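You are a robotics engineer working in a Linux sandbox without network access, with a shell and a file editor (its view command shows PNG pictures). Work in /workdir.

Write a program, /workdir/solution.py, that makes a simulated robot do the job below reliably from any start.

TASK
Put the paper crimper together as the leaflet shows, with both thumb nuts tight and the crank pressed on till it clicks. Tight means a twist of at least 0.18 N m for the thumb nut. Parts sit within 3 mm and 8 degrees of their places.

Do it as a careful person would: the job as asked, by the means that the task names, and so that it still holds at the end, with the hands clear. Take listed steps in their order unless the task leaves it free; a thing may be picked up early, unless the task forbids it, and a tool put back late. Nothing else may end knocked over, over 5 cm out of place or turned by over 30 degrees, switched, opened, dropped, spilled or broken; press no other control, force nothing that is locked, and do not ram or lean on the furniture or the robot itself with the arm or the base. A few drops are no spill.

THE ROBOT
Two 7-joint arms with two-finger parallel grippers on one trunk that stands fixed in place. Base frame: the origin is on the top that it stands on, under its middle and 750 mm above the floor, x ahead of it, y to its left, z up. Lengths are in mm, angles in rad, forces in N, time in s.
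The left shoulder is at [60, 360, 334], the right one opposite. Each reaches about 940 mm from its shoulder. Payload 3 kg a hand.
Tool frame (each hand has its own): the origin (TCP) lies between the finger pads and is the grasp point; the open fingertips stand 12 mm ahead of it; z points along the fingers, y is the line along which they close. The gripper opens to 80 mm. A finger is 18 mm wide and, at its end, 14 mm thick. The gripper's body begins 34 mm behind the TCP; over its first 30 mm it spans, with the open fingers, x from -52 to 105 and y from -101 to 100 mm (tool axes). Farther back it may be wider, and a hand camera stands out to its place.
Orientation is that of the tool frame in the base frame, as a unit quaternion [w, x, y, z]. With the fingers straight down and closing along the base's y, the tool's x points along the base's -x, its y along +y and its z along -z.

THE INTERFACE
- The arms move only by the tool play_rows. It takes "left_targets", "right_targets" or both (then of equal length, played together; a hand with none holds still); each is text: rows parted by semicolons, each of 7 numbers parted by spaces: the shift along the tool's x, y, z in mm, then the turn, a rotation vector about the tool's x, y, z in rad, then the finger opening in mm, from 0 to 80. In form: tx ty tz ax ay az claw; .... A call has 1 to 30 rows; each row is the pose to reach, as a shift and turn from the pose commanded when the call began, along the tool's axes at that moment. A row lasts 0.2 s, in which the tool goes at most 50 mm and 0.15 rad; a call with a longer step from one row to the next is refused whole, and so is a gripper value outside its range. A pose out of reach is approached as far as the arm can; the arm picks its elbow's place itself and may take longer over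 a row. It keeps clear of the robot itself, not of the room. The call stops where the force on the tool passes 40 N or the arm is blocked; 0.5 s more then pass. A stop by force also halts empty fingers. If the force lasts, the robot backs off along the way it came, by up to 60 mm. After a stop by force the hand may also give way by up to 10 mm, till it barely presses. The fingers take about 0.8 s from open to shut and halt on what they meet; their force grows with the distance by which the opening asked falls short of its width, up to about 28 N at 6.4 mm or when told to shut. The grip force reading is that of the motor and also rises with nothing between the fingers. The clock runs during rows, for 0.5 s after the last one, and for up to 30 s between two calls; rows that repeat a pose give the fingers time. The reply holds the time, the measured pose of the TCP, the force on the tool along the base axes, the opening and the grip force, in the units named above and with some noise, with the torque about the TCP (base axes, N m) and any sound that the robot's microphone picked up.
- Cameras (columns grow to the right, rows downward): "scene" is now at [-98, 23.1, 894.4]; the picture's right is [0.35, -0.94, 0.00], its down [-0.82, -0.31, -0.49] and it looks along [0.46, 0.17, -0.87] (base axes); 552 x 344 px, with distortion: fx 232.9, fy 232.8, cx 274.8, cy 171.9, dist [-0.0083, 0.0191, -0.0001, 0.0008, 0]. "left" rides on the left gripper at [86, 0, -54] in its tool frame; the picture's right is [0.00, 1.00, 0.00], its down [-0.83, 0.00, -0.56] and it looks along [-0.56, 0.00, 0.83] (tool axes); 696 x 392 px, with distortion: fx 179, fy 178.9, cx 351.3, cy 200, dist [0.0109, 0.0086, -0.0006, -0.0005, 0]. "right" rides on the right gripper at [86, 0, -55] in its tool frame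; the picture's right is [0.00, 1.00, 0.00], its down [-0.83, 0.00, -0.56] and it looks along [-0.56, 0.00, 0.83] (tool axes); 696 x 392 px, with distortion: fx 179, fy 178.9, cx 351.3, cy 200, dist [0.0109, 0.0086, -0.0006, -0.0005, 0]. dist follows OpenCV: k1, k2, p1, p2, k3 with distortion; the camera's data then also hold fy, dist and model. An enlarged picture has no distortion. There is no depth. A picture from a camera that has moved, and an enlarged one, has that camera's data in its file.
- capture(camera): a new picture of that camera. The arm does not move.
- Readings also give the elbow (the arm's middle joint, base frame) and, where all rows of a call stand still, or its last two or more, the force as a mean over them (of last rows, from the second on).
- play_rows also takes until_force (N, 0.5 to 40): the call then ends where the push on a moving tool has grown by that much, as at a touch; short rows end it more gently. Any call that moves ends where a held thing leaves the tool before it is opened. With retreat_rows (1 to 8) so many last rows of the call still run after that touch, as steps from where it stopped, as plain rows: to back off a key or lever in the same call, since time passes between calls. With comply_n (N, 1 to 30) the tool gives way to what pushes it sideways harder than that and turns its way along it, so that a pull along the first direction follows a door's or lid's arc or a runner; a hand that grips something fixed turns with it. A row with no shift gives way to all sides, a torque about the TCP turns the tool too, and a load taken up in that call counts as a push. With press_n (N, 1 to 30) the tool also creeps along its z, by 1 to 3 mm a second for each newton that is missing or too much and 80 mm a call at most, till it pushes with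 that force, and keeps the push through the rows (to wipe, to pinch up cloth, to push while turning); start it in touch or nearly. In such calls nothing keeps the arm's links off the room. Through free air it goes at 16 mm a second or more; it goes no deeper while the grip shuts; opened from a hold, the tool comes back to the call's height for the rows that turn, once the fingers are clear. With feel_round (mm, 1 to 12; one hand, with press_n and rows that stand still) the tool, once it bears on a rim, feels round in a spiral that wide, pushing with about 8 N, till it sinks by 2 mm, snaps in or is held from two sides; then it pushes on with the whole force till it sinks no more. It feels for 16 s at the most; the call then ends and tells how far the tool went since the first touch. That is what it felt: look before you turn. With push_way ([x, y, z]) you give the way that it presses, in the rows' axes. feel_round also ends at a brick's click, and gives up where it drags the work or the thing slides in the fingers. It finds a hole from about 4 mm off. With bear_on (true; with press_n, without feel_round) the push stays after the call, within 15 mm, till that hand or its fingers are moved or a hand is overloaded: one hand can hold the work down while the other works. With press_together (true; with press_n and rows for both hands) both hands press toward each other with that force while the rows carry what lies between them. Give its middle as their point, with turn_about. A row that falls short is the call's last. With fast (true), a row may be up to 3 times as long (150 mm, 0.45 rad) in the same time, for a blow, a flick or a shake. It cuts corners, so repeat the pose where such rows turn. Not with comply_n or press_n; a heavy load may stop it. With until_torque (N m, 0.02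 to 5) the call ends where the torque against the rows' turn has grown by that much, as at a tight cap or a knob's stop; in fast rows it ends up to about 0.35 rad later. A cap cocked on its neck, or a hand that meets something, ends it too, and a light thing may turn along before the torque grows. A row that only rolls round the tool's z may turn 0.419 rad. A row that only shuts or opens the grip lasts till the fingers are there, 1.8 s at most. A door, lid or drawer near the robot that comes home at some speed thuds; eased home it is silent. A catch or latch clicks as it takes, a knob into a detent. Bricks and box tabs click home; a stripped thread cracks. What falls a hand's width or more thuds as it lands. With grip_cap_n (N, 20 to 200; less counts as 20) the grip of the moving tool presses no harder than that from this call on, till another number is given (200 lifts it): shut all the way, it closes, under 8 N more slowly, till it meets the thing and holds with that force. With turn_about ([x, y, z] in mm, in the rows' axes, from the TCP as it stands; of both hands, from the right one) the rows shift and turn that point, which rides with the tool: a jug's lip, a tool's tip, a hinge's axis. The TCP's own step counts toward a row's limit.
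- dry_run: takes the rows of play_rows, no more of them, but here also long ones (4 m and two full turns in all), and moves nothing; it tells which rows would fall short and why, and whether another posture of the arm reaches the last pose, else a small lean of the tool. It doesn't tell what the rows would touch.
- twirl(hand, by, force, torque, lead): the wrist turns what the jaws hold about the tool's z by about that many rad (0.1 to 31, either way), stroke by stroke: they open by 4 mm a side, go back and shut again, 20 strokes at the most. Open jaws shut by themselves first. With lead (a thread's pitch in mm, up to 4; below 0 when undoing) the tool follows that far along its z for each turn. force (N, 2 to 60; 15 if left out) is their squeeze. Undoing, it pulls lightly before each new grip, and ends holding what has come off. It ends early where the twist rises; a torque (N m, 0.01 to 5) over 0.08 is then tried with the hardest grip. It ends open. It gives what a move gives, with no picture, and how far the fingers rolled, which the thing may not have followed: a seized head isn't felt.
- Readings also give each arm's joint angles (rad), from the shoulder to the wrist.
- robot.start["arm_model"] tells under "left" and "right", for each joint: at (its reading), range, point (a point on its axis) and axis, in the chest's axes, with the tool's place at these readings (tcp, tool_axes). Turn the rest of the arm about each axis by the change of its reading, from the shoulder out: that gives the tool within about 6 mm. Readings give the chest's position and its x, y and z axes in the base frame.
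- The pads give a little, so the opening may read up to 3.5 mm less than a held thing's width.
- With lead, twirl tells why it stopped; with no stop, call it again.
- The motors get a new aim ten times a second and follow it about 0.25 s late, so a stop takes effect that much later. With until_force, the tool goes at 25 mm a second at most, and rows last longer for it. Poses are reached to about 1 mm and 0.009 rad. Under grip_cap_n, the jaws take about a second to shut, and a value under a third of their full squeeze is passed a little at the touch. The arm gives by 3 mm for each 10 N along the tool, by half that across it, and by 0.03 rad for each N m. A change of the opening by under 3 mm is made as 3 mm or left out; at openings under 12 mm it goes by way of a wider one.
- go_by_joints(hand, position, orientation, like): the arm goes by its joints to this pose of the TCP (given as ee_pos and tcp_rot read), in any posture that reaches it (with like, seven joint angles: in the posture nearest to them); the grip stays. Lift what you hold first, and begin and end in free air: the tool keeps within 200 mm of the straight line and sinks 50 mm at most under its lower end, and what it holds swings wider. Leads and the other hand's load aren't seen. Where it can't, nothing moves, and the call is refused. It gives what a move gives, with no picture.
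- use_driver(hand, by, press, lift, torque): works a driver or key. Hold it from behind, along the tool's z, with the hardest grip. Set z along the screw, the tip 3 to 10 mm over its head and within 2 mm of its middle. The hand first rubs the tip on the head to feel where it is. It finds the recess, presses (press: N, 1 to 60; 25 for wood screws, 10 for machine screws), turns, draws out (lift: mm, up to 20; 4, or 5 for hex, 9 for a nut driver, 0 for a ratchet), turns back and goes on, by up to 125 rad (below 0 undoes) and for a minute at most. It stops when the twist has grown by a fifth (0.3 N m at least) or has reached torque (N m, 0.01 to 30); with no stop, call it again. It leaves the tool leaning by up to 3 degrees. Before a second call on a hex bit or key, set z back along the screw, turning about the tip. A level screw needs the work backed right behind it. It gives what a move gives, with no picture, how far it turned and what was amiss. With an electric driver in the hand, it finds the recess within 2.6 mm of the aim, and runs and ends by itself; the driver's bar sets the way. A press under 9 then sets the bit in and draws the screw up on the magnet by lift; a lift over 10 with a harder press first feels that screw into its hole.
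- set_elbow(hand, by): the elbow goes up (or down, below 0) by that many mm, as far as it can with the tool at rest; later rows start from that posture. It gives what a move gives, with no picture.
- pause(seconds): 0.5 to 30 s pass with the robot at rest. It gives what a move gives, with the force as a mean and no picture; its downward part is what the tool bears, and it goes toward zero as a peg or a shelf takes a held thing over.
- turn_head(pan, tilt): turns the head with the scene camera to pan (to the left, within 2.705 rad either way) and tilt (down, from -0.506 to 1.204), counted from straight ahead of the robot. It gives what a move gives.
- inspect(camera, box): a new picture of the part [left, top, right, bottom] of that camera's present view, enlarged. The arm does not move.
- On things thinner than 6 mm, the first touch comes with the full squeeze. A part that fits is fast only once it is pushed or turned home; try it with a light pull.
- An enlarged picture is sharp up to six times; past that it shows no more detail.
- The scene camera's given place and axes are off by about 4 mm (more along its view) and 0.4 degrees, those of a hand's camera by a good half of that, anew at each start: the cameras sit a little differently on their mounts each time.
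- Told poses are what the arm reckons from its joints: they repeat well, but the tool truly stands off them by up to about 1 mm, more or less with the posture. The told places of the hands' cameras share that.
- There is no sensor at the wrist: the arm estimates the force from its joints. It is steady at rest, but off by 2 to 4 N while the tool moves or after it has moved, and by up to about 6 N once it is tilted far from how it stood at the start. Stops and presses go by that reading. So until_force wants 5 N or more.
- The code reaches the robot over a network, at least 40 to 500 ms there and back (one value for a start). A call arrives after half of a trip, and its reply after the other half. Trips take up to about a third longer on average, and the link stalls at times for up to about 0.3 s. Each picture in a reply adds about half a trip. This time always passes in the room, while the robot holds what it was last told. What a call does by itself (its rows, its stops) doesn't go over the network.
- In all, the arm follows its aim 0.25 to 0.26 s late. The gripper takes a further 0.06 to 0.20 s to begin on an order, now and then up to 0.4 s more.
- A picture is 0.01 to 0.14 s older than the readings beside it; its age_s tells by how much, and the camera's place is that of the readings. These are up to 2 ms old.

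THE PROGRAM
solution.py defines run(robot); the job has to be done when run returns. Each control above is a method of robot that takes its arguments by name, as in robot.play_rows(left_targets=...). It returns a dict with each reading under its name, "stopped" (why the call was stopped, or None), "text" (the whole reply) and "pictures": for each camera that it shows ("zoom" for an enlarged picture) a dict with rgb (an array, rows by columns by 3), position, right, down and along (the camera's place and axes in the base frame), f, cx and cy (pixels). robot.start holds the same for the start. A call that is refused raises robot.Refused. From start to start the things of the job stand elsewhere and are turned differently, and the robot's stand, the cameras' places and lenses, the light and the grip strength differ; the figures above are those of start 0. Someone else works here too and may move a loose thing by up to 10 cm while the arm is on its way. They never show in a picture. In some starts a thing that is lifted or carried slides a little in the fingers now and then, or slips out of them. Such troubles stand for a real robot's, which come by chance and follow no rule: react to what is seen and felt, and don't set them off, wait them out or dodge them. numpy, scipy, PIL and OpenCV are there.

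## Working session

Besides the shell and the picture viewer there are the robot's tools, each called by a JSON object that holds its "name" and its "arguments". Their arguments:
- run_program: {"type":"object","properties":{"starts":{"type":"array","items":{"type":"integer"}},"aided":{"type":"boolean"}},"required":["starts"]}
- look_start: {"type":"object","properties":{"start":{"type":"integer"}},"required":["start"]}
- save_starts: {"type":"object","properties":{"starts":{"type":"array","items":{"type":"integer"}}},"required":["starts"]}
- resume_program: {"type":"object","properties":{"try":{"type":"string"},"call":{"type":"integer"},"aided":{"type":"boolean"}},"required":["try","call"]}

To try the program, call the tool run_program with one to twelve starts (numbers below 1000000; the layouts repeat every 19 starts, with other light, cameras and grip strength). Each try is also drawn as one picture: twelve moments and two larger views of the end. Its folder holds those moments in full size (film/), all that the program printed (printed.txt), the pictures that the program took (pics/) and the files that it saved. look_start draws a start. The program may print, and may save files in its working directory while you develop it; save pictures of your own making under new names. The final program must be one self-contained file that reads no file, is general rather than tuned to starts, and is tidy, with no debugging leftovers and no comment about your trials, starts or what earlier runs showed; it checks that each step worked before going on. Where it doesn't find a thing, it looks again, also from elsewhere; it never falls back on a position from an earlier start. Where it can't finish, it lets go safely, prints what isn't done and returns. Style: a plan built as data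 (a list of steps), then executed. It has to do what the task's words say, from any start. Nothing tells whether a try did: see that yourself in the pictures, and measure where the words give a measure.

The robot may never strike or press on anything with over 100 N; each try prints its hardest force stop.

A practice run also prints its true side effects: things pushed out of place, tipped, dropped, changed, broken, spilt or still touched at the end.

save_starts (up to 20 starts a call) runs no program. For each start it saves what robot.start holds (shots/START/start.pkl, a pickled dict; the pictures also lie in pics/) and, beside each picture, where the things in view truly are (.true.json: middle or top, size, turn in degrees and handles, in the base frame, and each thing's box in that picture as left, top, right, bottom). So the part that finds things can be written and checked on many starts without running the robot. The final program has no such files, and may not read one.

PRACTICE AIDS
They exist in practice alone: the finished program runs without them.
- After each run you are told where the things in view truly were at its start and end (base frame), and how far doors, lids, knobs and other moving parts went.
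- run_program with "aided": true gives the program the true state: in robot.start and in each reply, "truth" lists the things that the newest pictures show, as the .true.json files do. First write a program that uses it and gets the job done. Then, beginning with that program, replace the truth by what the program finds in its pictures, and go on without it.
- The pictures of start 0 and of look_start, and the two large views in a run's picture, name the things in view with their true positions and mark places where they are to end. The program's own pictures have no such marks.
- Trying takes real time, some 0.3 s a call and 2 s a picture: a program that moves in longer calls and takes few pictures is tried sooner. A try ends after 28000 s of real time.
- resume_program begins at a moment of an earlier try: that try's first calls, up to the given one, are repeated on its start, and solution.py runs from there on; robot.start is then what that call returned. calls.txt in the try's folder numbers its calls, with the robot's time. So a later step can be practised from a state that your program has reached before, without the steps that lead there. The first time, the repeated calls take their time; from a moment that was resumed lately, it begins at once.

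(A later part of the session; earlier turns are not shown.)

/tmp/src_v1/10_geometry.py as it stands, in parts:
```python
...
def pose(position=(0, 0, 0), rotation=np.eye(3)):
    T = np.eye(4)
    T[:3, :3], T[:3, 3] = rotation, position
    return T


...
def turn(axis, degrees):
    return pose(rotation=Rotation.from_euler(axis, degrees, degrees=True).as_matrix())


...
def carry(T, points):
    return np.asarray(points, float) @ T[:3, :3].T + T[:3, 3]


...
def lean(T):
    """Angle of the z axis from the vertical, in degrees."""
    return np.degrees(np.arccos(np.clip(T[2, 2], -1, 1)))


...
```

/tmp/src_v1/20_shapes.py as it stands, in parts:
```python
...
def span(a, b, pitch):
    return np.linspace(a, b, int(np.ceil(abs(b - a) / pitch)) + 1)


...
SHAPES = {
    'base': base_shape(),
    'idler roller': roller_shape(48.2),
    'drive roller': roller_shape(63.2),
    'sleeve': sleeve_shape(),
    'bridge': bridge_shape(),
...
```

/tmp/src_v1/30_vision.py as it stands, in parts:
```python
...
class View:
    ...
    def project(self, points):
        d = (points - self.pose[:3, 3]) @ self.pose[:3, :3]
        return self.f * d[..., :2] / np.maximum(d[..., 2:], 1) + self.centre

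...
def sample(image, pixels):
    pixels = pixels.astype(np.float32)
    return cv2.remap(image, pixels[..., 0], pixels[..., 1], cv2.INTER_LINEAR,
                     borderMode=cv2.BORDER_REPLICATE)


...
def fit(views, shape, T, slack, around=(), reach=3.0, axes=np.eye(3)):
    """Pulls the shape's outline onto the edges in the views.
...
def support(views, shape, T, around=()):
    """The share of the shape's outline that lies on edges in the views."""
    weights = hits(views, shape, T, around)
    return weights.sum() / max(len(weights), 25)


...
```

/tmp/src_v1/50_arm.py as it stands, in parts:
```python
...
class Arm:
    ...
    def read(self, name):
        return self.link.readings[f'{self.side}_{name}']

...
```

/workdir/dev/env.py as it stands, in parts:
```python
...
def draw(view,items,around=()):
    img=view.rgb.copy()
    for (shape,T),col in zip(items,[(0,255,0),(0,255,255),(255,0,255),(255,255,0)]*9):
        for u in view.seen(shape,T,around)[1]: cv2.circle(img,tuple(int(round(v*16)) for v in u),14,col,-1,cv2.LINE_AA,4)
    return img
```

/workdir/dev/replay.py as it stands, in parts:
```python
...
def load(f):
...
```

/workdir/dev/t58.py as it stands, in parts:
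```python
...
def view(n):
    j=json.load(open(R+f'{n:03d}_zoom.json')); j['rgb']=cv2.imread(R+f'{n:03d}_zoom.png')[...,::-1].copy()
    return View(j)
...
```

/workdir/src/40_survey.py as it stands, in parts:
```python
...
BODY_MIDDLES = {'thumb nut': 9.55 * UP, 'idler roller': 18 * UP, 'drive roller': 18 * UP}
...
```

```bash
cd /workdir && grep -h "LOCATE.* False" runs/04[0-6]_start*/trace.txt | wc -l; for r in runs/04[0-6]_start*; do [ -f $r/trace.txt ] && grep "LOCATE.* False" $r/trace.txt | grep -v onbase | sed "s|^|$(basename $r) |" | sed -E 's/ +/ /g; s/moved \[[^]]*\]//' | cut -c1-210; done; cat src/30_vision*; sed -n 120,200p dev/trace.py
```

```text
36
040_start10 LOCATE o030_bridge False [306.54 316.63 17.81] lean 1.2 yaw 92.7  sup 0.03 mid [306.5 316.6 21.8] TRUE [273.0, 334.0, 22.0] yaw -96.0 tilt 0 8.5s
040_start10 LOCATE o034_bridge False [270.91 315.5 17.88] lean 1.7 yaw 83.8  sup 0.11 mid [271. 315.6 21.9] TRUE [273.0, 334.0, 22.0] yaw -96.0 tilt 0 8.3s
040_start10 LOCATE o038_bridge False [271.55 318.36 17.93] lean 1.5 yaw 83.0  sup 0.06 mid [271.6 318.3 21.9] TRUE [273.0, 334.0, 22.0] yaw -96.0 tilt 0 8.1s
040_start10 LOCATE o042_bridge False [271.56 322.58 17.96] lean 2.0 yaw 83.9  sup 0.09 mid [271.7 322.7 22. ] TRUE [273.0, 334.0, 22.0] yaw -96.0 tilt 0 8.9s
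040_start10 LOCATE o046_bridge False [270.05 311.12 17.89] lean 1.1 yaw 83.2  sup 0.12 mid [270.1 311. 21.9] TRUE [273.0, 334.0, 22.0] yaw -96.0 tilt 0 9.4s
040_start10 LOCATE o050_bridge False [270.97 317.24 17.9 ] lean 2.8 yaw 83.3  sup 0.11 mid [271.2 317.2 21.9] TRUE [273.0, 334.0, 22.0] yaw -96.0 tilt 0 8.6s
040_start10 LOCATE o054_bridge False [269.89 308.44 17.78] lean 3.2 yaw 83.7  sup 0.09 mid [270.1 308.5 21.8] TRUE [273.0, 334.0, 22.0] yaw -96.0 tilt 0 8.9s
040_start10 LOCATE o058_bridge False [271.33 316.91 17.9 ] lean 1.2 yaw 83.5  sup 0.09 mid [271.4 316.9 21.9] TRUE [273.0, 334.0, 22.0] yaw -96.0 tilt 0 9.5s
040_start13 LOCATE o030_drive_roller False [260.77 206.56 6.21] lean 3.6 yaw 12.3  sup 0.08 mid [258.9 205.8 37.7] TRUE [246.0, 201.0, 38.0] yaw -65.0 tilt 180 8.6s
040_start13 LOCATE o032_drive_roller False [260.7 206.58 6.21] lean 3.5 yaw 12.3  sup 0.07 mid [258.9 205.8 37.7] TRUE [246.0, 201.0, 38.0] yaw -65.0 tilt 180 9.5s
045_start103 LOCATE o001_crank False [ 314.92 -204.62 17.06] lean 97.1 yaw -2.7  sup 0.04 mid [ 333.3 -181.7 15. ] TRUE [325.0, -233.0, 14.0] yaw -42.0 tilt 90 12.1s
045_start103 LOCATE o006_base False [317.04 -43.6 0. ] lean 0.0 yaw -87.5  sup 0.43 mid [317. -43.6 37.8] TRUE [318.0, -46.0, 38.0] yaw -88.0 tilt 0 0.8s
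046_start58 LOCATE o007_idler_roller False [274.64 399.42 42.8 ] lean 148.5 yaw -13.2  sup 0.19 mid [262.1 398.8 22.3] TRUE [269.0, 401.0, 24.0] yaw 180.0 tilt 90 10.2s
046_start59 LOCATE o012_drive_roller False [239.49 189.45 46.45] lean 126.8 yaw 38.4  sup 0.13 mid [226.9 167.5 27.5] TRUE [223.0, 186.0, 30.0] yaw -125.0 tilt 90 13.0s
046_start59 LOCATE o014_drive_roller False [239.73 189.32 46.41] lean 126.7 yaw 38.1  sup 0.14 mid [227. 167.4 27.5] TRUE [223.0, 186.0, 30.0] yaw -125.0 tilt 90 13.2s
046_start59 LOCATE o017_drive_roller False [233.73 180.29 10.75] lean 12.2 yaw -117.8  sup 0.17 mid [230.8 174.3 41.6] TRUE [223.0, 186.0, 30.0] yaw -125.0 tilt 90 11.2s
046_start59 LOCATE o020_drive_roller False [234.24 180.37 10.94] lean 12.5 yaw -117.4  sup 0.17 mid [231.3 174.2 41.8] TRUE [223.0, 186.0, 30.0] yaw -125.0 tilt 90 11.2s
046_start61 LOCATE o080_crank False [ 75.06 -235.89 -0.73] lean 3.4 yaw 43.1  sup 0.13 mid [ 86.1 -223.9 23.8] TRUE [62.0, -245.0, 17.0] yaw -142.0 tilt 29 9.6s
046_start61 LOCATE o084_crank False [ 74.72 -236.28 -0.7 ] lean 3.2 yaw 43.3  sup 0.14 mid [ 85.8 -224.3 23.8] TRUE [62.0, -245.0, 17.0] yaw -142.0 tilt 29 8.8s
046_start66 LOCATE o009_drive_roller False [285.23 230.52 5.92] lean 0.6 yaw 6.2  sup 0.08 mid [285. 230.4 37.5] TRUE [286.0, 261.0, 38.0] yaw 7.0 tilt 0 9.4s
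046_start68 LOCATE o014_drive_roller False [204.77 244.29 44.6 ] lean 122.8 yaw -111.9  sup 0.17 mid [205.3 270.9 27.5] TRUE [200.0, 264.0, 45.0] yaw -96.0 tilt 34 12.1s
046_start68 LOCATE o016_drive_roller False [204.74 244.24 44.42] lean 122.4 yaw -111.5  sup 0.17 mid [205.3 270.9 27.5] TRUE [200.0, 264.0, 45.0] yaw -96.0 tilt 34 11.7s

# ---------------------------------------------------------------- fitting shapes to pictures

def camera_pose(picture):
    """The camera's x runs to the right, its y down and its z along the view."""
    axes = np.c_[picture['right'], picture['down'], picture['along']]
    return pose(picture['position'], Rotation.from_matrix(axes).as_matrix())


class View:
    """An undistorted picture, the pose of its camera, and what screens things from it."""

    def __init__(self, picture, offset=(0, 0, 0), mount_error=np.eye(4)):
        self.told = pose(offset) @ camera_pose(picture)
        self.pose = self.told @ mount_error
        self.f, self.centre = picture['f'], np.array([picture['cx'], picture['cy']])
        self.rgb = picture['rgb']
        self.size = np.array(self.rgb.shape[1::-1])
        lab = cv2.cvtColor(self.rgb.astype(np.float32) / 255, cv2.COLOR_RGB2Lab)
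        self.lab = cv2.GaussianBlur(lab, (0, 0), 0.9) * np.float32([1, 1.3, 1.3])
        self.screens = []

    def project(self, points):
        d = (points - self.pose[:3, 3]) @ self.pose[:3, :3]
        return self.f * d[..., :2] / np.maximum(d[..., 2:], 1) + self.centre

    def holds(self, pixels):
        return ((pixels > 3) & (pixels < self.size - 4)).all(-1)

    def seen(self, shape, T, around=()):
        """The outline points of a shape that show in the picture, their pixels and normals."""
        eye = self.pose[:3, 3]
        own = carry(inv(T), eye)
        rows = shape.outline(own)
        rows = rows[~shape.hides(own, rows[:, :3], -0.15)]
        points = carry(T, rows[:, :3])
        pixels = self.project(points)
        shown = self.holds(pixels)
        for other, place in [*around, *self.screens]:
            back = inv(place)
            shown &= ~other.hides(carry(back, eye), carry(back, points), 0.6)
        along = self.project(points + 0.05 * rows[:, 3:] @ T[:3, :3].T) - pixels
        normals = along[:, ::-1] * [-1, 1] / np.maximum(norm(along, axis=1), 1e-9)[:, None]
        return points[shown], pixels[shown], normals[shown]

    def nearest_edges(self, pixels, normals, reach):
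        """Signed distance in pixels along each normal to the likeliest edge, and its contrast."""
        steps = np.arange(-np.ceil(reach) - 2, np.ceil(reach) + 3)
        rungs = pixels[:, None] + steps[:, None] * normals[:, None]
        aside = normals[:, None, ::-1] * [1, -1]
        profile = sum(sample(self.lab, rungs + k * aside) for k in (-1.2, 0, 1.2)) / 3
        slope = norm(profile[:, 2:] - profile[:, :-2], axis=2) / 2
        before, at, after = slope[:, :-2], slope[:, 1:-1], slope[:, 2:]
        merit = (at >= before) * (at >= after) * np.sqrt(at) * np.exp(-(steps[2:-2] / reach) ** 2)
        best = np.arange(len(pixels)), merit.argmax(1)
        a, b, c = before[best], at[best], after[best]
        found = merit[best] > 0
        fine = found * 0.5 * (a - c) / np.minimum(a - 2 * b + c, -1e-6)
        return steps[2:-2][best[1]] + fine, b * found

    def misfit(self, shape, T, around, reach):
        """For each outline point: its place, its pull in mm, the pull's direction and weight."""
        points, pixels, normals = self.seen(shape, T, around)
        if not len(points):
            return points, np.zeros(0), points, np.zeros(0)
        scale = self.f / ((points - self.pose[:3, 3]) @ self.pose[:3, 2])
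        reach = max(reach, 1.5 / scale.mean())
        off, contrast = self.nearest_edges(pixels, normals, min(reach * scale.mean(), 60))
        ways = np.c_[normals, -(normals * (pixels - self.centre)).sum(1) / self.f]
        pull = off / scale
        weight = np.clip((contrast - 0.6) / 1.6, 0, 1) / (1 + (2.5 * pull / reach) ** 2)
        return points, pull, ways @ self.pose[:3, :3].T, weight


def sample(image, pixels):
    pixels = pixels.astype(np.float32)
    return cv2.remap(image, pixels[..., 0], pixels[..., 1], cv2.INTER_LINEAR,
                     borderMode=cv2.BORDER_REPLICATE)


def lever(points, ways, frame):
    """How far each point moves along its way for a small twist of the frame."""
    R = frame[:3, :3]
    return np.c_[ways @ R, np.cross(points - frame[:3, 3], ways) @ R]


def fit(views, shape, T, slack, around=(), reach=3.0, axes=np.eye(3)):
    """Pulls the shape's outline onto the edges in the views.

    `slack` tells how far T may be off: along the axes in mm, then about them in degrees.
    """
    stiffness = (0.6 / (np.array(slack) * [1, 1, 1, *np.radians([1, 1, 1])])) ** 2
    frame = pose(carry(T, shape.middle), axes)
    start, moved = inv(frame) @ T, np.zeros(6)
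    for reach in np.geomspace(reach, 0.5, 8):
        A, b = np.diag(stiffness), -stiffness * moved
        for view in views:
            points, pull, ways, weight = view.misfit(shape, T, around, reach)
            J = lever(points, ways, frame @ pose(moved[:3]))
            A, b = A + J.T @ (J * weight[:, None]), b + J.T @ (weight * pull)
        step = np.linalg.solve(A, b)
        moved = untwist(pose(moved[:3] + step[:3], (twist(step) @ twist(moved))[:3, :3]))
        T = frame @ twist(moved) @ start
    return T


def hits(views, shape, T, around):
    """How well each point of the shape's outline lies on an edge in the views, from 0 to 1."""
    reach = 1.5 if isinstance(shape, Assembly) else 0.9
    return np.concatenate([view.misfit(shape, T, around, reach)[3] for view in views])


def support(views, shape, T, around=()):
    """The share of the shape's outline that lies on edges in the views."""
    weights = hits(views, shape, T, around)
    return weights.sum() / max(len(weights), 25)


def scatter(T, radius, count=8):
    """The pose, shifted sideways in all directions."""
    return [pose(step) @ T for step in ring(0, 0, 0, radius, count)[:, :3]]


def sighting(view, base):
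    """Where one view alone shows the base."""
    def best(starts, reach):
        fits = [fit([view], SHAPES['base'], T, [6, 6, 6, 0.03, 0.03, 5], (), reach) for T in starts]
        return max(fits, key=lambda T: support([view], SHAPES['base'], T))

    rough = best([base, *scatter(base, 8), *scatter(base, 16, 12)], 7)
    return best([shift(z=z) @ T for T in (rough, *scatter(rough, 4, 4)) for z in (-6, 0, 6)], 5)


def fit_mount(base_views, base, pad_view, pads):
    """How a hand's camera truly sits, from views of the base and of the hand's own pads.

    At first the base is taken to lie on the table; the pads, once in reach, tell its height.
    """
    sightings = np.array([sighting(view, base) for view in base_views])
    design = np.vstack([np.c_[np.eye(3)[:, :2], -view.told[:3, :3]] for view in base_views])
    x, y, *displaced = np.linalg.lstsq(design, sightings[:, :3, 3].ravel(), rcond=None)[0]
    error, base = pose(displaced), pose((x, y, 0), sightings[0, :3, :3])
    for reach in np.geomspace(3, 0.5, 16):
        coarse = reach > 1.8
        stiffness = np.r_[1e-3, 1e-3, 1e4 if coarse else 0.3, 2e3, 2e3, 1e-3, [0.1] * 3, [2e4] * 3]
        A, b = np.diag(stiffness), np.zeros(12)
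        b[6:] = -stiffness[6:] * untwist(error)
        shape = SHAPES['base'] if coarse else BASE_CIRCLES
        subjects = [(view, shape, base, 1) for view in base_views]
        for view, shape, T, loose in subjects + [(pad_view, *pads, 0)] * (not coarse):
            view.pose = view.told @ error
            points, pull, ways, weight = view.misfit(shape, T, (), reach)
            J = np.c_[loose * lever(points, ways, base), -lever(points, ways, view.pose)]
            A, b = A + J.T @ (J * weight[:, None]), b + J.T @ (weight * pull)
        step = np.linalg.solve(A, b)
        base, error = base @ twist(step[:6]), error @ twist(step[6:])
    return error, base
    if _T['surveys'] > MAX_SURVEYS: raise SystemExit
    _sv(self)
Job.survey = _survey
_sinit = Setback.__init__
def _si(self, *a):
    if 'go_by_joints was' not in a[0]: _log(' SETBACK', *a)
    Exception.__init__(self, *a)
Setback.__init__ = _si
_init = Job.__init__
def _i(self, robot):
    _T['job'] = self
    if not RESUME: _T['start'] = robot.start; return _init(self, robot)
    st = pickle.load(open(RESUME, 'rb')); _T['start'] = st['start']; _init(self, _Shell(robot, st['start'])); self.link.readings = robot.start
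    def th(d):
        t = Thing(d[0], d[1]); t.rivals, t.seat = d[2:4]; t.placed = d[4] if len(d) > 4 else t.seat is not None; return t
    self.base = st['base'] and th(st['base']); self.loose = [th(d) for d in st['loose']]; self.mounted = [th(d) for d in st['mounted']]; self.scene.offset = st['scene']
    for s, a in self.arms.items(): a.camera.offset, a.camera.mount_error, a.aim, a.opening = st['arms'][s]
    if 'left_ee_pos' not in robot.start: self.link.readings = robot.pause(seconds=0.5); st['n'] += 1
    _T['n'], _T['first'] = st['n'], st['step']
Job.__init__ = _i
CHAOS = 0
BASE_CHAOS = 0
_rng = np.random.default_rng()
_take = Job.take
def _tk(self, thing, grasp):
    _take(self, thing, grasp); arm = grasp.arm; key = ('drop', thing.kind)
    if _rng.random() < CHAOS and key not in _T:
        _T[key] = 1; pitch = _rng.choice([0, 0, 25, 40]); over = _rng.random() < 0.3
        if over:
            self.travel(arm, way_to_seat(self.room(arm), thing.kind, arm.hold, arm.read('width'), self.seats(thing.kind, _rng.choice([-POST_X, POST_X, PIN_X])))[0])
            arm.move(shift(*_rng.normal(0, 15, 2)) @ arm.aim)
        elif pitch and arm.can_move(arm.aim @ turn('y', pitch)): arm.move(arm.aim @ turn('y', pitch))
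        _log(' CHAOS drop', thing.kind, 'pitch', pitch, 'over base' * int(over), _show(thing.pose))
        arm.set_fingers(80); arm.set_fingers(0)
Job.take = _tk
SLIPS = 0.6
_take2 = Job.take
def _tk2(self, thing, grasp):
    _take2(self, thing, grasp); arm = grasp.arm; done = _T.setdefault('slips', [])
    most = {'idler roller': 1, 'drive roller': 1, 'sleeve': 1, 'bridge': 2, 'thumb nut': 2, 'crank': 2}[thing.kind]
    if grasp.direct and done.count(thing.kind) < most and _rng.random() < SLIPS * (0.7, 1.25)[most - 1]:
        done.append(thing.kind)
        goal = shift(*_rng.normal(0, 3, 2), _rng.uniform(-25, 10)) @ arm.aim @ turn('x', _rng.normal(0, 3)) @ turn('y', _rng.normal(0, 4))
        arm.move(goal)
        _log(' CHAOS slip', thing.kind, _show(thing.pose))
        arm.set_fingers(arm.read('width') + 6); arm.set_fingers(0)
Job.take = _tk2
FAULTS = 0
_mh2 = Job.measure_hold
def _mh3(self, arm):
    key = ('hold', arm.load.kind)
    if key not in _T and _rng.random() < FAULTS * (3 if arm.load.kind == 'bridge' else 0.7):
        _T[key] = 1; _log(' CHAOS hold'); raise Setback('fault: hold')
    _mh2(self, arm)
Job.measure_hold = _mh3
_loc2 = locate
def locate(views, thing, things):
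    key = ('loc', thing.kind)
    if thing.seat is not None and key not in _T and _rng.random() < FAULTS * (1 if thing.kind == 'crank' else 0.5):
        _T[key] = 1; _log(' CHAOS locate', thing.kind); return False
    return _loc2(views, thing, things)
_ts2 = Job.take_stock
def _ts3(self, views, former, *m):
    first = self.base is None; _ts2(self, views, former, *m); parts = [t for t in self.loose if t.kind in PARTS]
    if first and parts and _rng.random() < 1.5 * FAULTS:
        t = parts[_rng.integers(len(parts))]; self.loose.remove(t); _log(' CHAOS unseen', t.kind, t.middle)
Job.take_stock = _ts3
_run = run
def run(robot):
    try:
        _run(robot)
    except SystemExit: pass
    except Exception: _log(traceback.format_exc()); print(traceback.format_exc()[-700:])
    _log('END', _T['n'], _T['clock']); print('end at', _T['clock'])
```

```bash
cd /workdir && cat src/10_geometry.py src/20_shapes.py; cat dev/env.py; ls dev; nproc
```

```text
"""Puts the paper crimper together with a two-armed robot.

The scene camera finds the parts by colour and outline; the hands' cameras then measure them
and the base from close by. Every grasp is chosen by reach and clearance, every insertion is
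guarded by force, and every step is checked. PLAN, at the end, lists the steps.
"""
from collections import namedtuple
from functools import lru_cache
from itertools import combinations, product

import cv2
import numpy as np
from numpy.linalg import inv, norm
from scipy.spatial.distance import cdist
from scipy.spatial.transform import Rotation

UP = np.array([0.0, 0.0, 1.0])


# ---------------------------------------------------------------- poses (4 x 4, mm)

def pose(position=(0, 0, 0), rotation=np.eye(3)):
    T = np.eye(4)
    T[:3, :3], T[:3, 3] = rotation, position
    return T


def shift(x=0.0, y=0.0, z=0.0):
    return pose((x, y, z))


def turn(axis, degrees):
    return pose(rotation=Rotation.from_euler(axis, degrees, degrees=True).as_matrix())


def twist(v):
    return pose(v[:3], Rotation.from_rotvec(v[3:]).as_matrix())


def untwist(T):
    return np.r_[T[:3, 3], Rotation.from_matrix(T[:3, :3]).as_rotvec()]


def carry(T, points):
    return np.asarray(points, float) @ T[:3, :3].T + T[:3, 3]


def heading(T):
    """Direction of the x axis seen from above, in degrees."""
    return np.degrees(np.arctan2(T[1, 0], T[0, 0]))


def lean(T):
    """Angle of the z axis from the vertical, in degrees."""
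    return np.degrees(np.arccos(np.clip(T[2, 2], -1, 1)))


def wrap(angle, period=360.0):
    return (angle + period / 2) % period - period / 2


def downward(position, yaw, pitch=0.0):
    """Tool pose with the fingers down; a positive pitch raises the hand's camera."""
    return pose(position) @ turn('z', yaw) @ turn('y', 180 + pitch)


# ---------------------------------------------------------------- shapes of the things

def ring(x, y, z, radius, count=32):
    """Outline samples: rows of a point and the tangent there."""
    a = np.arange(count) * 2 * np.pi / count
    c, s, o = np.cos(a), np.sin(a), np.zeros(count)
    return np.c_[x + radius * c, y + radius * s, z + o, -s, c, o]


def line(a, b, count, spare=0.08):
    a, b = np.array(a, float), np.array(b, float)
    along = np.linspace(spare, 1 - spare, count)[:, None]
    return np.c_[a + along * (b - a), np.tile((b - a) / norm(b - a), (count, 1))]


def polygon(corners, z, count, spare=0.08):
    return np.vstack([line([*a, z], [*b, z], count, spare)
                      for a, b in zip(corners, np.roll(corners, -1, 0))])


def rectangle(x0, x1, y0, y1, z, count):
    return polygon(np.array([[x0, y0], [x1, y0], [x1, y1], [x0, y1]]), z, count)


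def span(a, b, pitch):
    return np.linspace(a, b, int(np.ceil(abs(b - a) / pitch)) + 1)


def hulls(rods=(), boxes=()):
    """Points that span each of the convex pieces."""
    pieces = [np.vstack([ring(x, y, z, radius, 16)[:, :3] for z in ends])
              for x, y, radius, *ends in rods]
    return pieces + [np.array(list(product(box[:2], box[2:4], box[4:]))) for box in boxes]


class Shape:
    """A rigid thing: its visible edges, and its bulk as upright rods and boxes.

    A rod is (x, y, radius, foot, top), a box (x0, x1, y0, y1, z0, z1).
    The sides of the rods in `smooth` show as straight edges.
    """

    def __init__(self, edges, rods=(), boxes=(), smooth=()):
        self.edges = np.vstack(edges)
        self.rods, self.boxes, self.smooth = list(rods), list(boxes), list(smooth)
        self.hulls = hulls(self.rods, self.boxes)
        skin = [self.edges[:, :3]]
        for x, y, radius, foot, top in self.rods:
            count = int(radius * 1.5) + 4
            skin += [ring(x, y, z, radius, count)[:, :3] for z in span(foot, top, 7)]
        for x0, x1, y0, y1, z0, z1 in self.boxes:
            count = int(max(x1 - x0, y1 - y0) / 6) + 2
            skin += [rectangle(x0, x1, y0, y1, z, count)[:, :3] for z in (z0, z1)]
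            skin.append([(x, y, z1) for x in span(x0, x1, 13) for y in span(y0, y1, 13)])
        self.skin = np.vstack(skin)
        self.middle = (self.skin.min(0) + self.skin.max(0)) / 2
        self.radius = norm(self.skin - self.middle, axis=1).max()

    def outline(self, eye):
        rows = [self.edges]
        for x, y, radius, foot, top in self.smooth:
            bearing = np.arctan2(eye[1] - y, eye[0] - x)
            half = np.arccos(min(radius / np.hypot(eye[0] - x, eye[1] - y), 1))
            for a in (bearing - half, bearing + half):
                at = x + radius * np.cos(a), y + radius * np.sin(a)
                rows.append(line([*at, foot], [*at, top], min(int((top - foot) / 2) + 2, 14)))
        return np.vstack(rows)

    def hides(self, eye, points, grow):
        """Which points lie behind the bulk, grown by so many mm, seen from the eye."""
        ray = points - eye
        ray[np.abs(ray) < 1e-9] = 1e-9
        hidden = np.zeros(len(points), bool)
        for x, y, radius, foot, top in self.rods:
            off = eye[:2] - (x, y)
            a, b = (ray[:, :2] ** 2).sum(1), ray[:, :2] @ off
            root = np.sqrt(np.maximum(b * b - a * (off @ off - (radius + grow) ** 2), 0))
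            ends = (np.array([[foot - grow], [top + grow]]) - eye[2]) / ray[:, 2]
            enter = np.maximum((-b - root) / a, ends.min(0))
            leave = np.minimum((-b + root) / a, ends.max(0))
            hidden |= (enter < leave) & (enter < 1) & (leave > 0)
        for box in self.boxes:
            low = (np.array(box[0::2]) - grow - eye) / ray
            high = (np.array(box[1::2]) + grow - eye) / ray
            enter, leave = np.minimum(low, high).max(1), np.maximum(low, high).min(1)
            hidden |= (enter < leave) & (enter < 1) & (leave > 0)
        return hidden


TEETH = 14
TOOTH = 360 / TEETH
PLATE_TOP, PIN_TOP, POST_TOP = 15.5, 35.0, 75.0
PIN_X, POST_X, KNOB_X = 21.3, 65.0, 35.2


def base_shape(straight_edges=True):
    """The x axis points from the white pin to the pink one."""
    edges, rods = [], []
    for side in (-1, 1):
        edges += [ring(side * PIN_X, 0, PLATE_TOP + 0.05, 16.75, 40),
                  ring(side * PIN_X, 0, PLATE_TOP + 0.6, 8, 20),
                  ring(side * PIN_X, 0, PIN_TOP, 3, 20), ring(side * POST_X, 0, POST_TOP, 3, 32)]
        rods += [(side * PIN_X, 0, 4, PLATE_TOP + 1, PIN_TOP - 1),
                 (side * POST_X, 0, 4, PLATE_TOP + 1, POST_TOP - 1)]
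    if straight_edges:
        edges += [rectangle(-82.1, 82.1, -42.2, 42.2, PLATE_TOP - 0.1, 16),
                  rectangle(-82.4, 82.4, -42.4, 42.4, 0.6, 16)]
    plate = (-82.1, 82.1, -42.2, 42.2, 0.6, PLATE_TOP - 0.1)
    return Shape(edges, rods, [plate], rods if straight_edges else ())


def roller_shape(height):
    """A tooth points along x."""
    corners = np.array([(r * np.cos(a + w / r), r * np.sin(a + w / r))
                        for a in np.radians(TOOTH * np.arange(TEETH))
                        for r, w in ((17.4, -2.7), (24, -1.05), (24, 1.05), (17.4, 2.7))])
    shaft = (0, 0, 4, 37, height - 1)
    edges = [polygon(corners, 36, 2, 0.3), polygon(corners, 0, 2, 0.3), ring(0, 0, height, 2.8, 16)]
    return Shape(edges, [(0, 0, 22.5, 0.5, 35), (0, 0, 17.4, 0, 36), shaft], smooth=[shaft])


def sleeve_shape():
    body = (0, 0, 9.15, 0.5, 38.5)
    edges = [ring(0, 0, 0.5, 9.15), ring(0, 0, 38.5, 9.15), ring(0, 0, 0.3, 4.5, 20),
             ring(0, 0, 38.7, 4.5, 20)]
    return Shape(edges, [body], smooth=[body])


def bridge_shape():
    edges = [rectangle(-77.8, 77.8, -13.9, 13.9, z, 14) for z in (0.1, 7.9)]
    edges += [ring(x, 0, z, 4.7, 20) for x in (-POST_X, -PIN_X, PIN_X, POST_X) for z in (0.1, 7.9)]
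    return Shape(edges, boxes=[(-77.8, 77.8, -13.9, 13.9, 0.1, 7.9)])


def nut_shape():
    wheel, boss = (0, 0, 14.3, 5.2, 13.9), (0, 0, 8, 0.2, 5.2)
    edges = [ring(0, 0, 13.9, 14.3, 48), ring(0, 0, 5.2, 14.3, 48), ring(0, 0, 0.2, 8, 24),
             ring(0, 0, 13.9, 4.4, 20), ring(0, 0, 0.2, 4.4, 20)]
    return Shape(edges, [wheel, boss], smooth=[wheel])


def crank_shape():
    """The hub stands on the origin, the arm runs along x to the knob."""
    hub, knob = (0, 0, 9, 0.5, 25.3), (KNOB_X, 0, 8, 32, 46)
    edges = [ring(0, 0, 0.3, 8.8), ring(0, 0, 14, 9), ring(0, 0, 25.7, 8.6),
             ring(KNOB_X, 0, 47.6, 7.1)]
    for z in (18.7, 25.2):
        edges += [line([10, y, z], [41.5, y, z], 10) for y in (-5.3, 5.3)]
        edges.append(line([41.9, -5, z], [41.9, 5, z], 3))
    return Shape(edges, [hub, knob, (KNOB_X, 0, 5, 25.5, 32), (KNOB_X, 0, 7.1, 46, 47.6)],
                 [(0, 41.9, -5.3, 5.3, 18.7, 25.2)], [hub, knob])


def board_shape(pegs, blocks):
    edges = [rectangle(-90, 90, -100, 100, 5.8, 24)]
    edges += [ring(x, y, top, radius, 12) for x, y, radius, _, top in pegs]
    edges += [rectangle(*block[:4], block[5], 2) for block in blocks]
    return Shape(edges, pegs, [(-90, 90, -100, 100, 0, 5.8)] + blocks, pegs)


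def leaflet_shape():
    """The sheet, with y running up from the middle of its foot."""
    return Shape([rectangle(-210, 210, 0, 297, 0, 60)], boxes=[(-210, 210, 0, 297, -4, 0)])


PAD_BACK, PAD_TIP, PAD_HALF = -5.0, 13.5, 9.0


@lru_cache(maxsize=None)
def finger_shape(opening):
    """The fingers and the gripper's body in the tool frame; the edges are those of the pads."""
    edges, boxes = [], [(-22, 22, -101, 101, -100, -34)]
    for side in (-1, 1):
        inner, outer = side * (opening / 2 + 1.5), side * (opening / 2 + 9.75)
        edges += [line([x, inner, z], [x, outer, z], 8, 0.15)
                  for x, z in ((8.85, PAD_BACK), (-8.85, PAD_BACK), (8.7, PAD_BACK + 15.5))]
        edges.append(line([8.85, outer, PAD_BACK], [8.7, outer, PAD_BACK + 15.5], 12))
        for near, far, z0, z1 in ((0, 14, PAD_BACK, PAD_TIP), (8, 21, -16, PAD_BACK),
                                  (14, 28, -34, -14)):
            ys = sorted(side * (opening / 2 + y) for y in (near, far))
            boxes.append((-8.7, 8.7, *ys, z0, z1))
    return Shape(edges, boxes=boxes)


@lru_cache(maxsize=None)
def hand_shape(opening):
    """The fingers and the body, with the plug on one side of it and the camera on the other."""
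    fingers = finger_shape(opening)
    return Shape([fingers.edges], boxes=fingers.boxes + [(-52, -20, -20, 20, -100, -48),
                                                         (20, 106, -35, 35, -100, -42)])


BASE_CIRCLES = base_shape(straight_edges=False)
TIP = Shape([ring(0, 0, 0, 2.9)], [(0, 0, 4, -10, -1)], smooth=[(0, 0, 4, -10, -1)])
SHAPES = {
    'base': base_shape(),
    'idler roller': roller_shape(48.2),
    'drive roller': roller_shape(63.2),
    'sleeve': sleeve_shape(),
    'bridge': bridge_shape(),
    'thumb nut': nut_shape(),
    'crank': crank_shape(),
    'leaflet': leaflet_shape(),
    'roller board': board_shape(
        [(x, -50.5, 3.4, 6, 21) for x in (-48, 48)],
        [(x - 4, x + 4, y, y + 7, 6, 22) for x in (-40, 40) for y in (23, 60)]),
    'fittings board': board_shape(
        [(-50, -70, 3.2, 6, 22), (35, -70, 3.2, 6, 22), (-50, -3, 2.9, 6, 15),
         (35, -3, 2.9, 6, 15), (-35, 65, 3, 6, 18)], [(-5, 3, 59, 71, 6, 24)]),
}


class Assembly:
    """The shape of the base with the parts on it. Loose and toothed parts only hide the others."""

    def __init__(self, parts):
        base = SHAPES['base']
        self.middle, self.radius, self.skin = base.middle, base.radius, base.skin
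        self.members = [(base, np.eye(4))] + [(part.shape, part.seat) for part in parts]
        self.showing = self.members[:1] + [
            (part.shape, part.seat) for part in parts
            if part.placed and part.kind in ('sleeve', 'bridge', 'thumb nut')]

    def outline(self, eye):
        outlines = [(shape.outline(carry(inv(T), eye)), T) for shape, T in self.showing]
        return np.vstack([np.c_[carry(T, rows[:, :3]), rows[:, 3:] @ T[:3, :3].T]
                          for rows, T in outlines])

    def hides(self, eye, points, grow):
        return np.any([shape.hides(carry(inv(T), eye), carry(inv(T), points), grow)
                       for shape, T in self.members], 0)
import pickle,sys,glob,time
sys.path.insert(0,"/workdir/dev")
for f in sorted(glob.glob('/workdir/src/[1-7]*.py')): exec(open(f).read())
from show import grid
np.set_printoptions(precision=2,suppress=True,linewidth=200)
def show(T): return '%s lean %.2f yaw %.2f'%(T[:3,3],lean(T),heading(T))
def draw(view,items,around=()):
    img=view.rgb.copy()
    for (shape,T),col in zip(items,[(0,255,0),(0,255,255),(255,0,255),(255,255,0)]*9):
        for u in view.seen(shape,T,around)[1]: cv2.circle(img,tuple(int(round(v*16)) for v in u),14,col,-1,cv2.LINE_AA,4)
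    return img
all0.png
all1.png
all8.sh
boundary.pkl
bridge103.pkl
build.sh
calls.sh
env.py
exp1.py
exp2.py
exp3.py
exp4.py
exp5.py
exp6.py
exp7.py
exp_lib.py
eyes.pkl
fake.py
found.pkl
holds.pkl
holds2.pkl
holds3.pkl
kin.py
lay.py
lib0.py
lib1.py
m1.png
m2.png
measure.py
measure2.py
measure3.py
measure4.py
measure5.py
mkdata.py
mont.py
mosaic.py
out.jpg
replay.py
sheet.py
show.py
state_crank.pkl
state_flip.pkl
survey.pkl
t1.py
t10.py
t11.py
t12.py
t13.py
t14.py
t15.py
t16.py
t17.py
t18.py
t19.py
t2.py
t20.py
t21.py
t22.py
t23.py
t24.py
t25.py
t26.py
t27.py
t28.py
t29.py
t3.py
t30.py
t31.py
t32.py
t33.py
t34.py
t35.py
t36.py
t37.py
t38.py
t39.py
t4.py
t40.py
t41.py
t42.py
t43.py
t44.py
t45.py
t46.py
t47.py
t48.py
t49.py
t5.py
t50.py
t51.py
t52.py
t53.py
t54.py
t55.py
t56.py
t57.py
t58.py
t59.py
t6.py
t7.py
t8.py
t9.py
tr.sh
trace.py
vis0.py
2
```

```bash
cd /workdir && cat dev/replay.py; grep -l "locate(" dev/t*.py | tail -5; python3 - <<'E'
import cv2,numpy as np
fs=['runs/046_start59/o012_drive_roller.jpg','runs/046_start59/o017_drive_roller.jpg','runs/046_start58/o007_idler_roller.jpg','runs/046_start61/o080_crank.jpg']
ims=[cv2.imread(f) for f in fs]
w=max(i.shape[1] for i in ims)
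ims=[cv2.resize(i,(1200,int(i.shape[0]*1200/i.shape[1]))) for i in ims]
cv2.imwrite('/tmp/m.png',np.vstack(ims))
E
```

```text
exec(open('/workdir/dev/env.py').read())
def load(f):
    d=pickle.load(open(f,'rb')); vs=[]
    for v in d['views']:
        rgb=cv2.imdecode(v['png'],1); T=v['told']
        w=View(dict(rgb=rgb,position=T[:3,3],right=T[:3,0],down=T[:3,1],along=T[:3,2],f=v['f'],cx=v['centre'][0],cy=v['centre'][1]))
        w.pose=v['pose']; w.screens=[(SHAPES[k] if isinstance(k,str) else finger_shape(round(k,1)),T) for k,T in v['screens']]
        vs.append(w)
    d['views']=vs
    if 'around' in d: d['around']=[Thing(k,T) for k,T in d['around']]
    return d
def out(ims,f='/workdir/dev/out.jpg'):
    cv2.imwrite(f,np.hstack(ims)[:,:,::-1])
dev/t51.py
dev/t52.py
dev/t57.py
dev/t58.py
dev/trace.py
```

View /tmp/m.png

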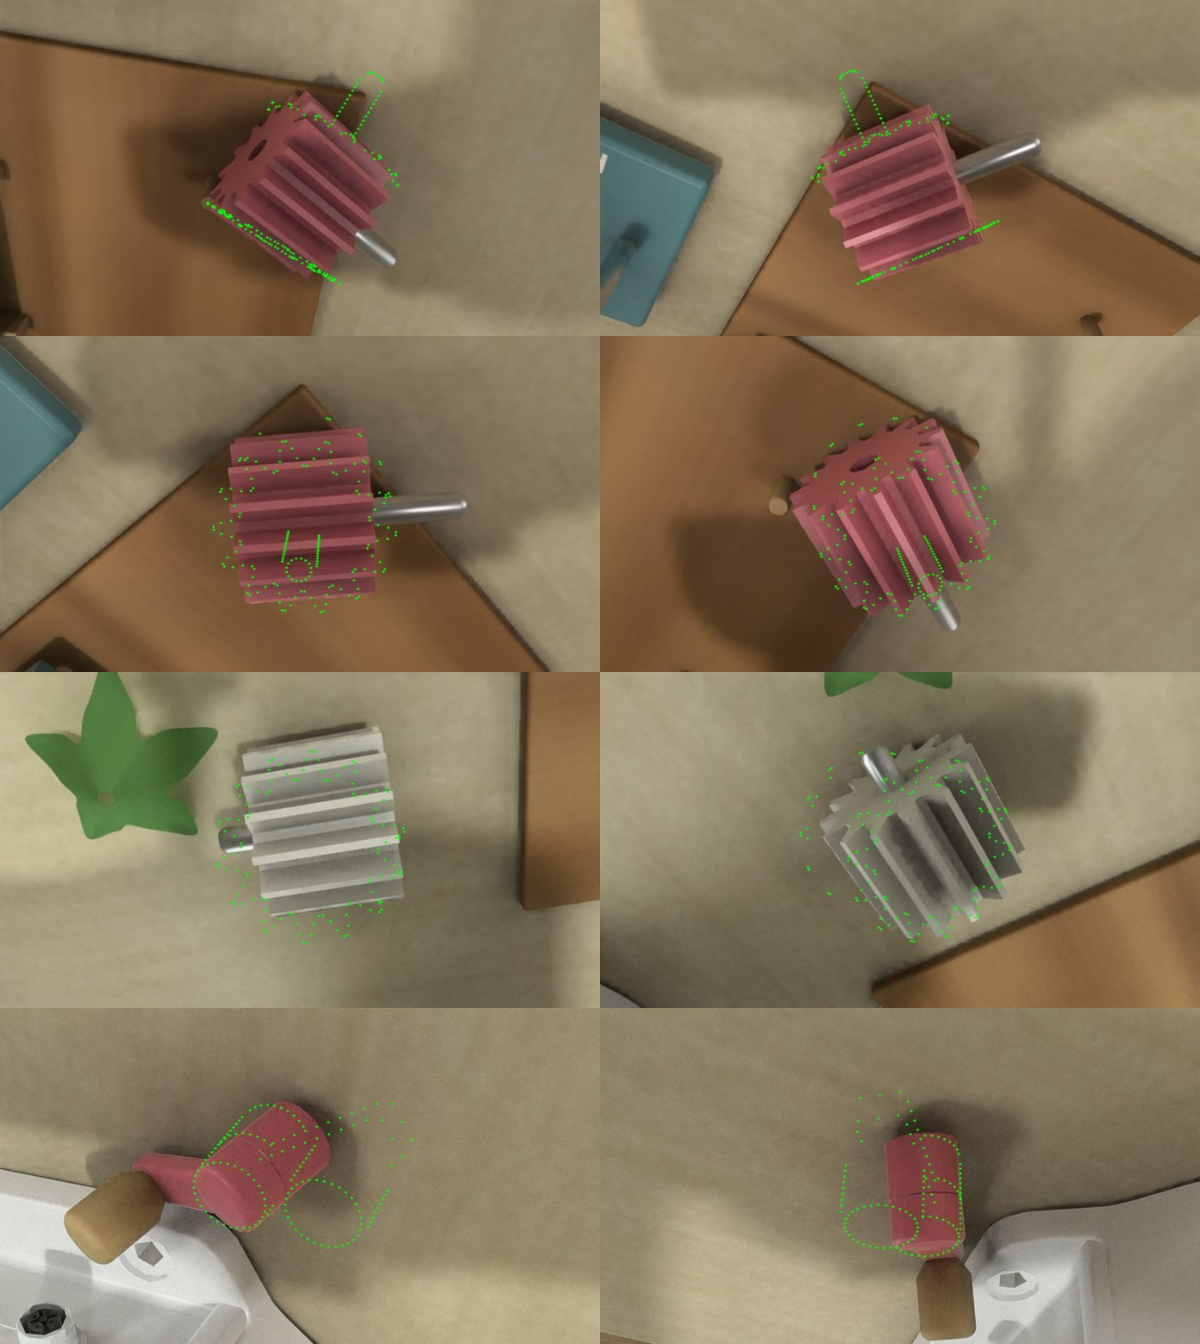

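```bash
cd /workdir && cat > dev/t60.py <<'E'
exec(open('dev/replay.py').read())
def along_the_teeth(view, T, pivot):
    centre, steps = carry(T, pivot), span(-12, 12, 0.5)
    patch = sample(view.lab, view.project(centre + np.dstack(np.meshgrid(steps, steps, [0]))))
    down, right = np.gradient(patch[..., 0])
    bearing = np.angle(((right + 1j * down) ** 2).sum(), deg=True) / 2
    frame = pose(centre) @ turn('z', bearing)
    eye = carry(inv(frame), view.pose[:3, 3])
    frame = frame @ turn('y', np.degrees(np.arctan2(eye[0], eye[2])))
    return [frame @ turn('x', tilt) @ turn('z', roll) @ pose(-pivot) for tilt in range(0, 360, 15) for roll in (0, -9, 9)]
ims=[]
for f in ['046_start59/o012_drive_roller','046_start59/o014_drive_roller','046_start59/o017_drive_roller','046_start59/o020_drive_roller','046_start58/o007_idler_roller','046_start68/o014_drive_roller','046_start68/o016_drive_roller','040_start13/o030_drive_roller']:
    d=load('runs/'+f+'.pkl'); views=d['views']; shape=SHAPES[d['kind']]; pivot=BODY_MIDDLES[d['kind']]; around=d['around']
    t0=time.time()
    res=[]
    for v in views:
        st=along_the_teeth(v,d['before'],pivot)
        fs=[fit(views,shape,T,[6,6,6,20,20,20],around,5) for T in st]
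        s=np.array([support(views,shape,T,around) for T in fs]); o=np.argsort(-s)[:4]
        res.append((s[o[0]],fs[o[0]]))
        print(f,s[o],[ '%.0f'%lean(fs[i]) for i in o],carry(fs[o[0]],shape.middle),'%.1f'%(time.time()-t0),flush=True)
    T=max(res,key=lambda r:r[0])[1]
    ims.append(np.hstack([cv2.resize(draw(v,[(shape,T)],around),(400,225)) for v in views]))
cv2.imwrite('/tmp/m.png',np.hstack([np.vstack(ims[:4]),np.vstack(ims[4:])])[:,:,::-1])
E
python3 dev/t60.py
```

```text
046_start59/o012_drive_roller [0.46 0.41 0.41 0.38] ['89', '92', '90', '90'] [222.72 186.61  28.7 ] 1.4
046_start59/o012_drive_roller [0.59 0.54 0.46 0.42] ['90', '90', '90', '91'] [222.58 186.09  28.46] 2.9
046_start59/o014_drive_roller [0.65 0.64 0.51 0.42] ['90', '90', '90', '91'] [222.37 185.83  29.25] 1.5
046_start59/o014_drive_roller [0.65 0.65 0.51 0.51] ['90', '90', '90', '90'] [222.38 185.81  29.25] 2.9
046_start59/o017_drive_roller [0.55 0.53 0.41 0.39] ['90', '90', '87', '87'] [222.28 185.83  28.54] 1.5
046_start59/o017_drive_roller [0.56 0.45 0.42 0.39] ['90', '89', '87', '86'] [222.36 185.78  28.62] 3.0
046_start59/o020_drive_roller [0.6  0.6  0.4  0.37] ['90', '90', '87', '87'] [222.34 185.76  28.91] 1.5
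046_start59/o020_drive_roller [0.6  0.58 0.39 0.39] ['90', '90', '86', '89'] [222.34 185.76  28.9 ] 3.0
046_start58/o007_idler_roller [0.26 0.26 0.26 0.26] ['99', '82', '99', '82'] [264.99 392.    26.85] 1.2
046_start58/o007_idler_roller [0.29 0.29 0.25 0.25] ['88', '88', '99', '81'] [263.99 387.99  20.17] 2.5
046_start68/o014_drive_roller [0.5  0.49 0.49 0.47] ['147', '33', '33', '147'] [210.65 253.42  23.14] 1.4
046_start68/o014_drive_roller [0.5  0.49 0.48 0.45] ['147', '33', '33', '146'] [210.62 253.41  23.16] 2.7
046_start68/o016_drive_roller [0.42 0.42 0.41 0.41] ['33', '33', '147', '147'] [200.78 266.    44.8 ] 1.4
046_start68/o016_drive_roller [0.41 0.41 0.41 0.34] ['33', '147', '147', '56'] [200.76 266.05  44.67] 2.7
040_start13/o030_drive_roller [0.15 0.15 0.15 0.14] ['102', '32', '103', '175'] [245.4  207.74  16.91] 1.2
040_start13/o030_drive_roller [0.18 0.17 0.17 0.17] ['16', '15', '149', '15'] [262.73 207.32  37.89] 2.5
```

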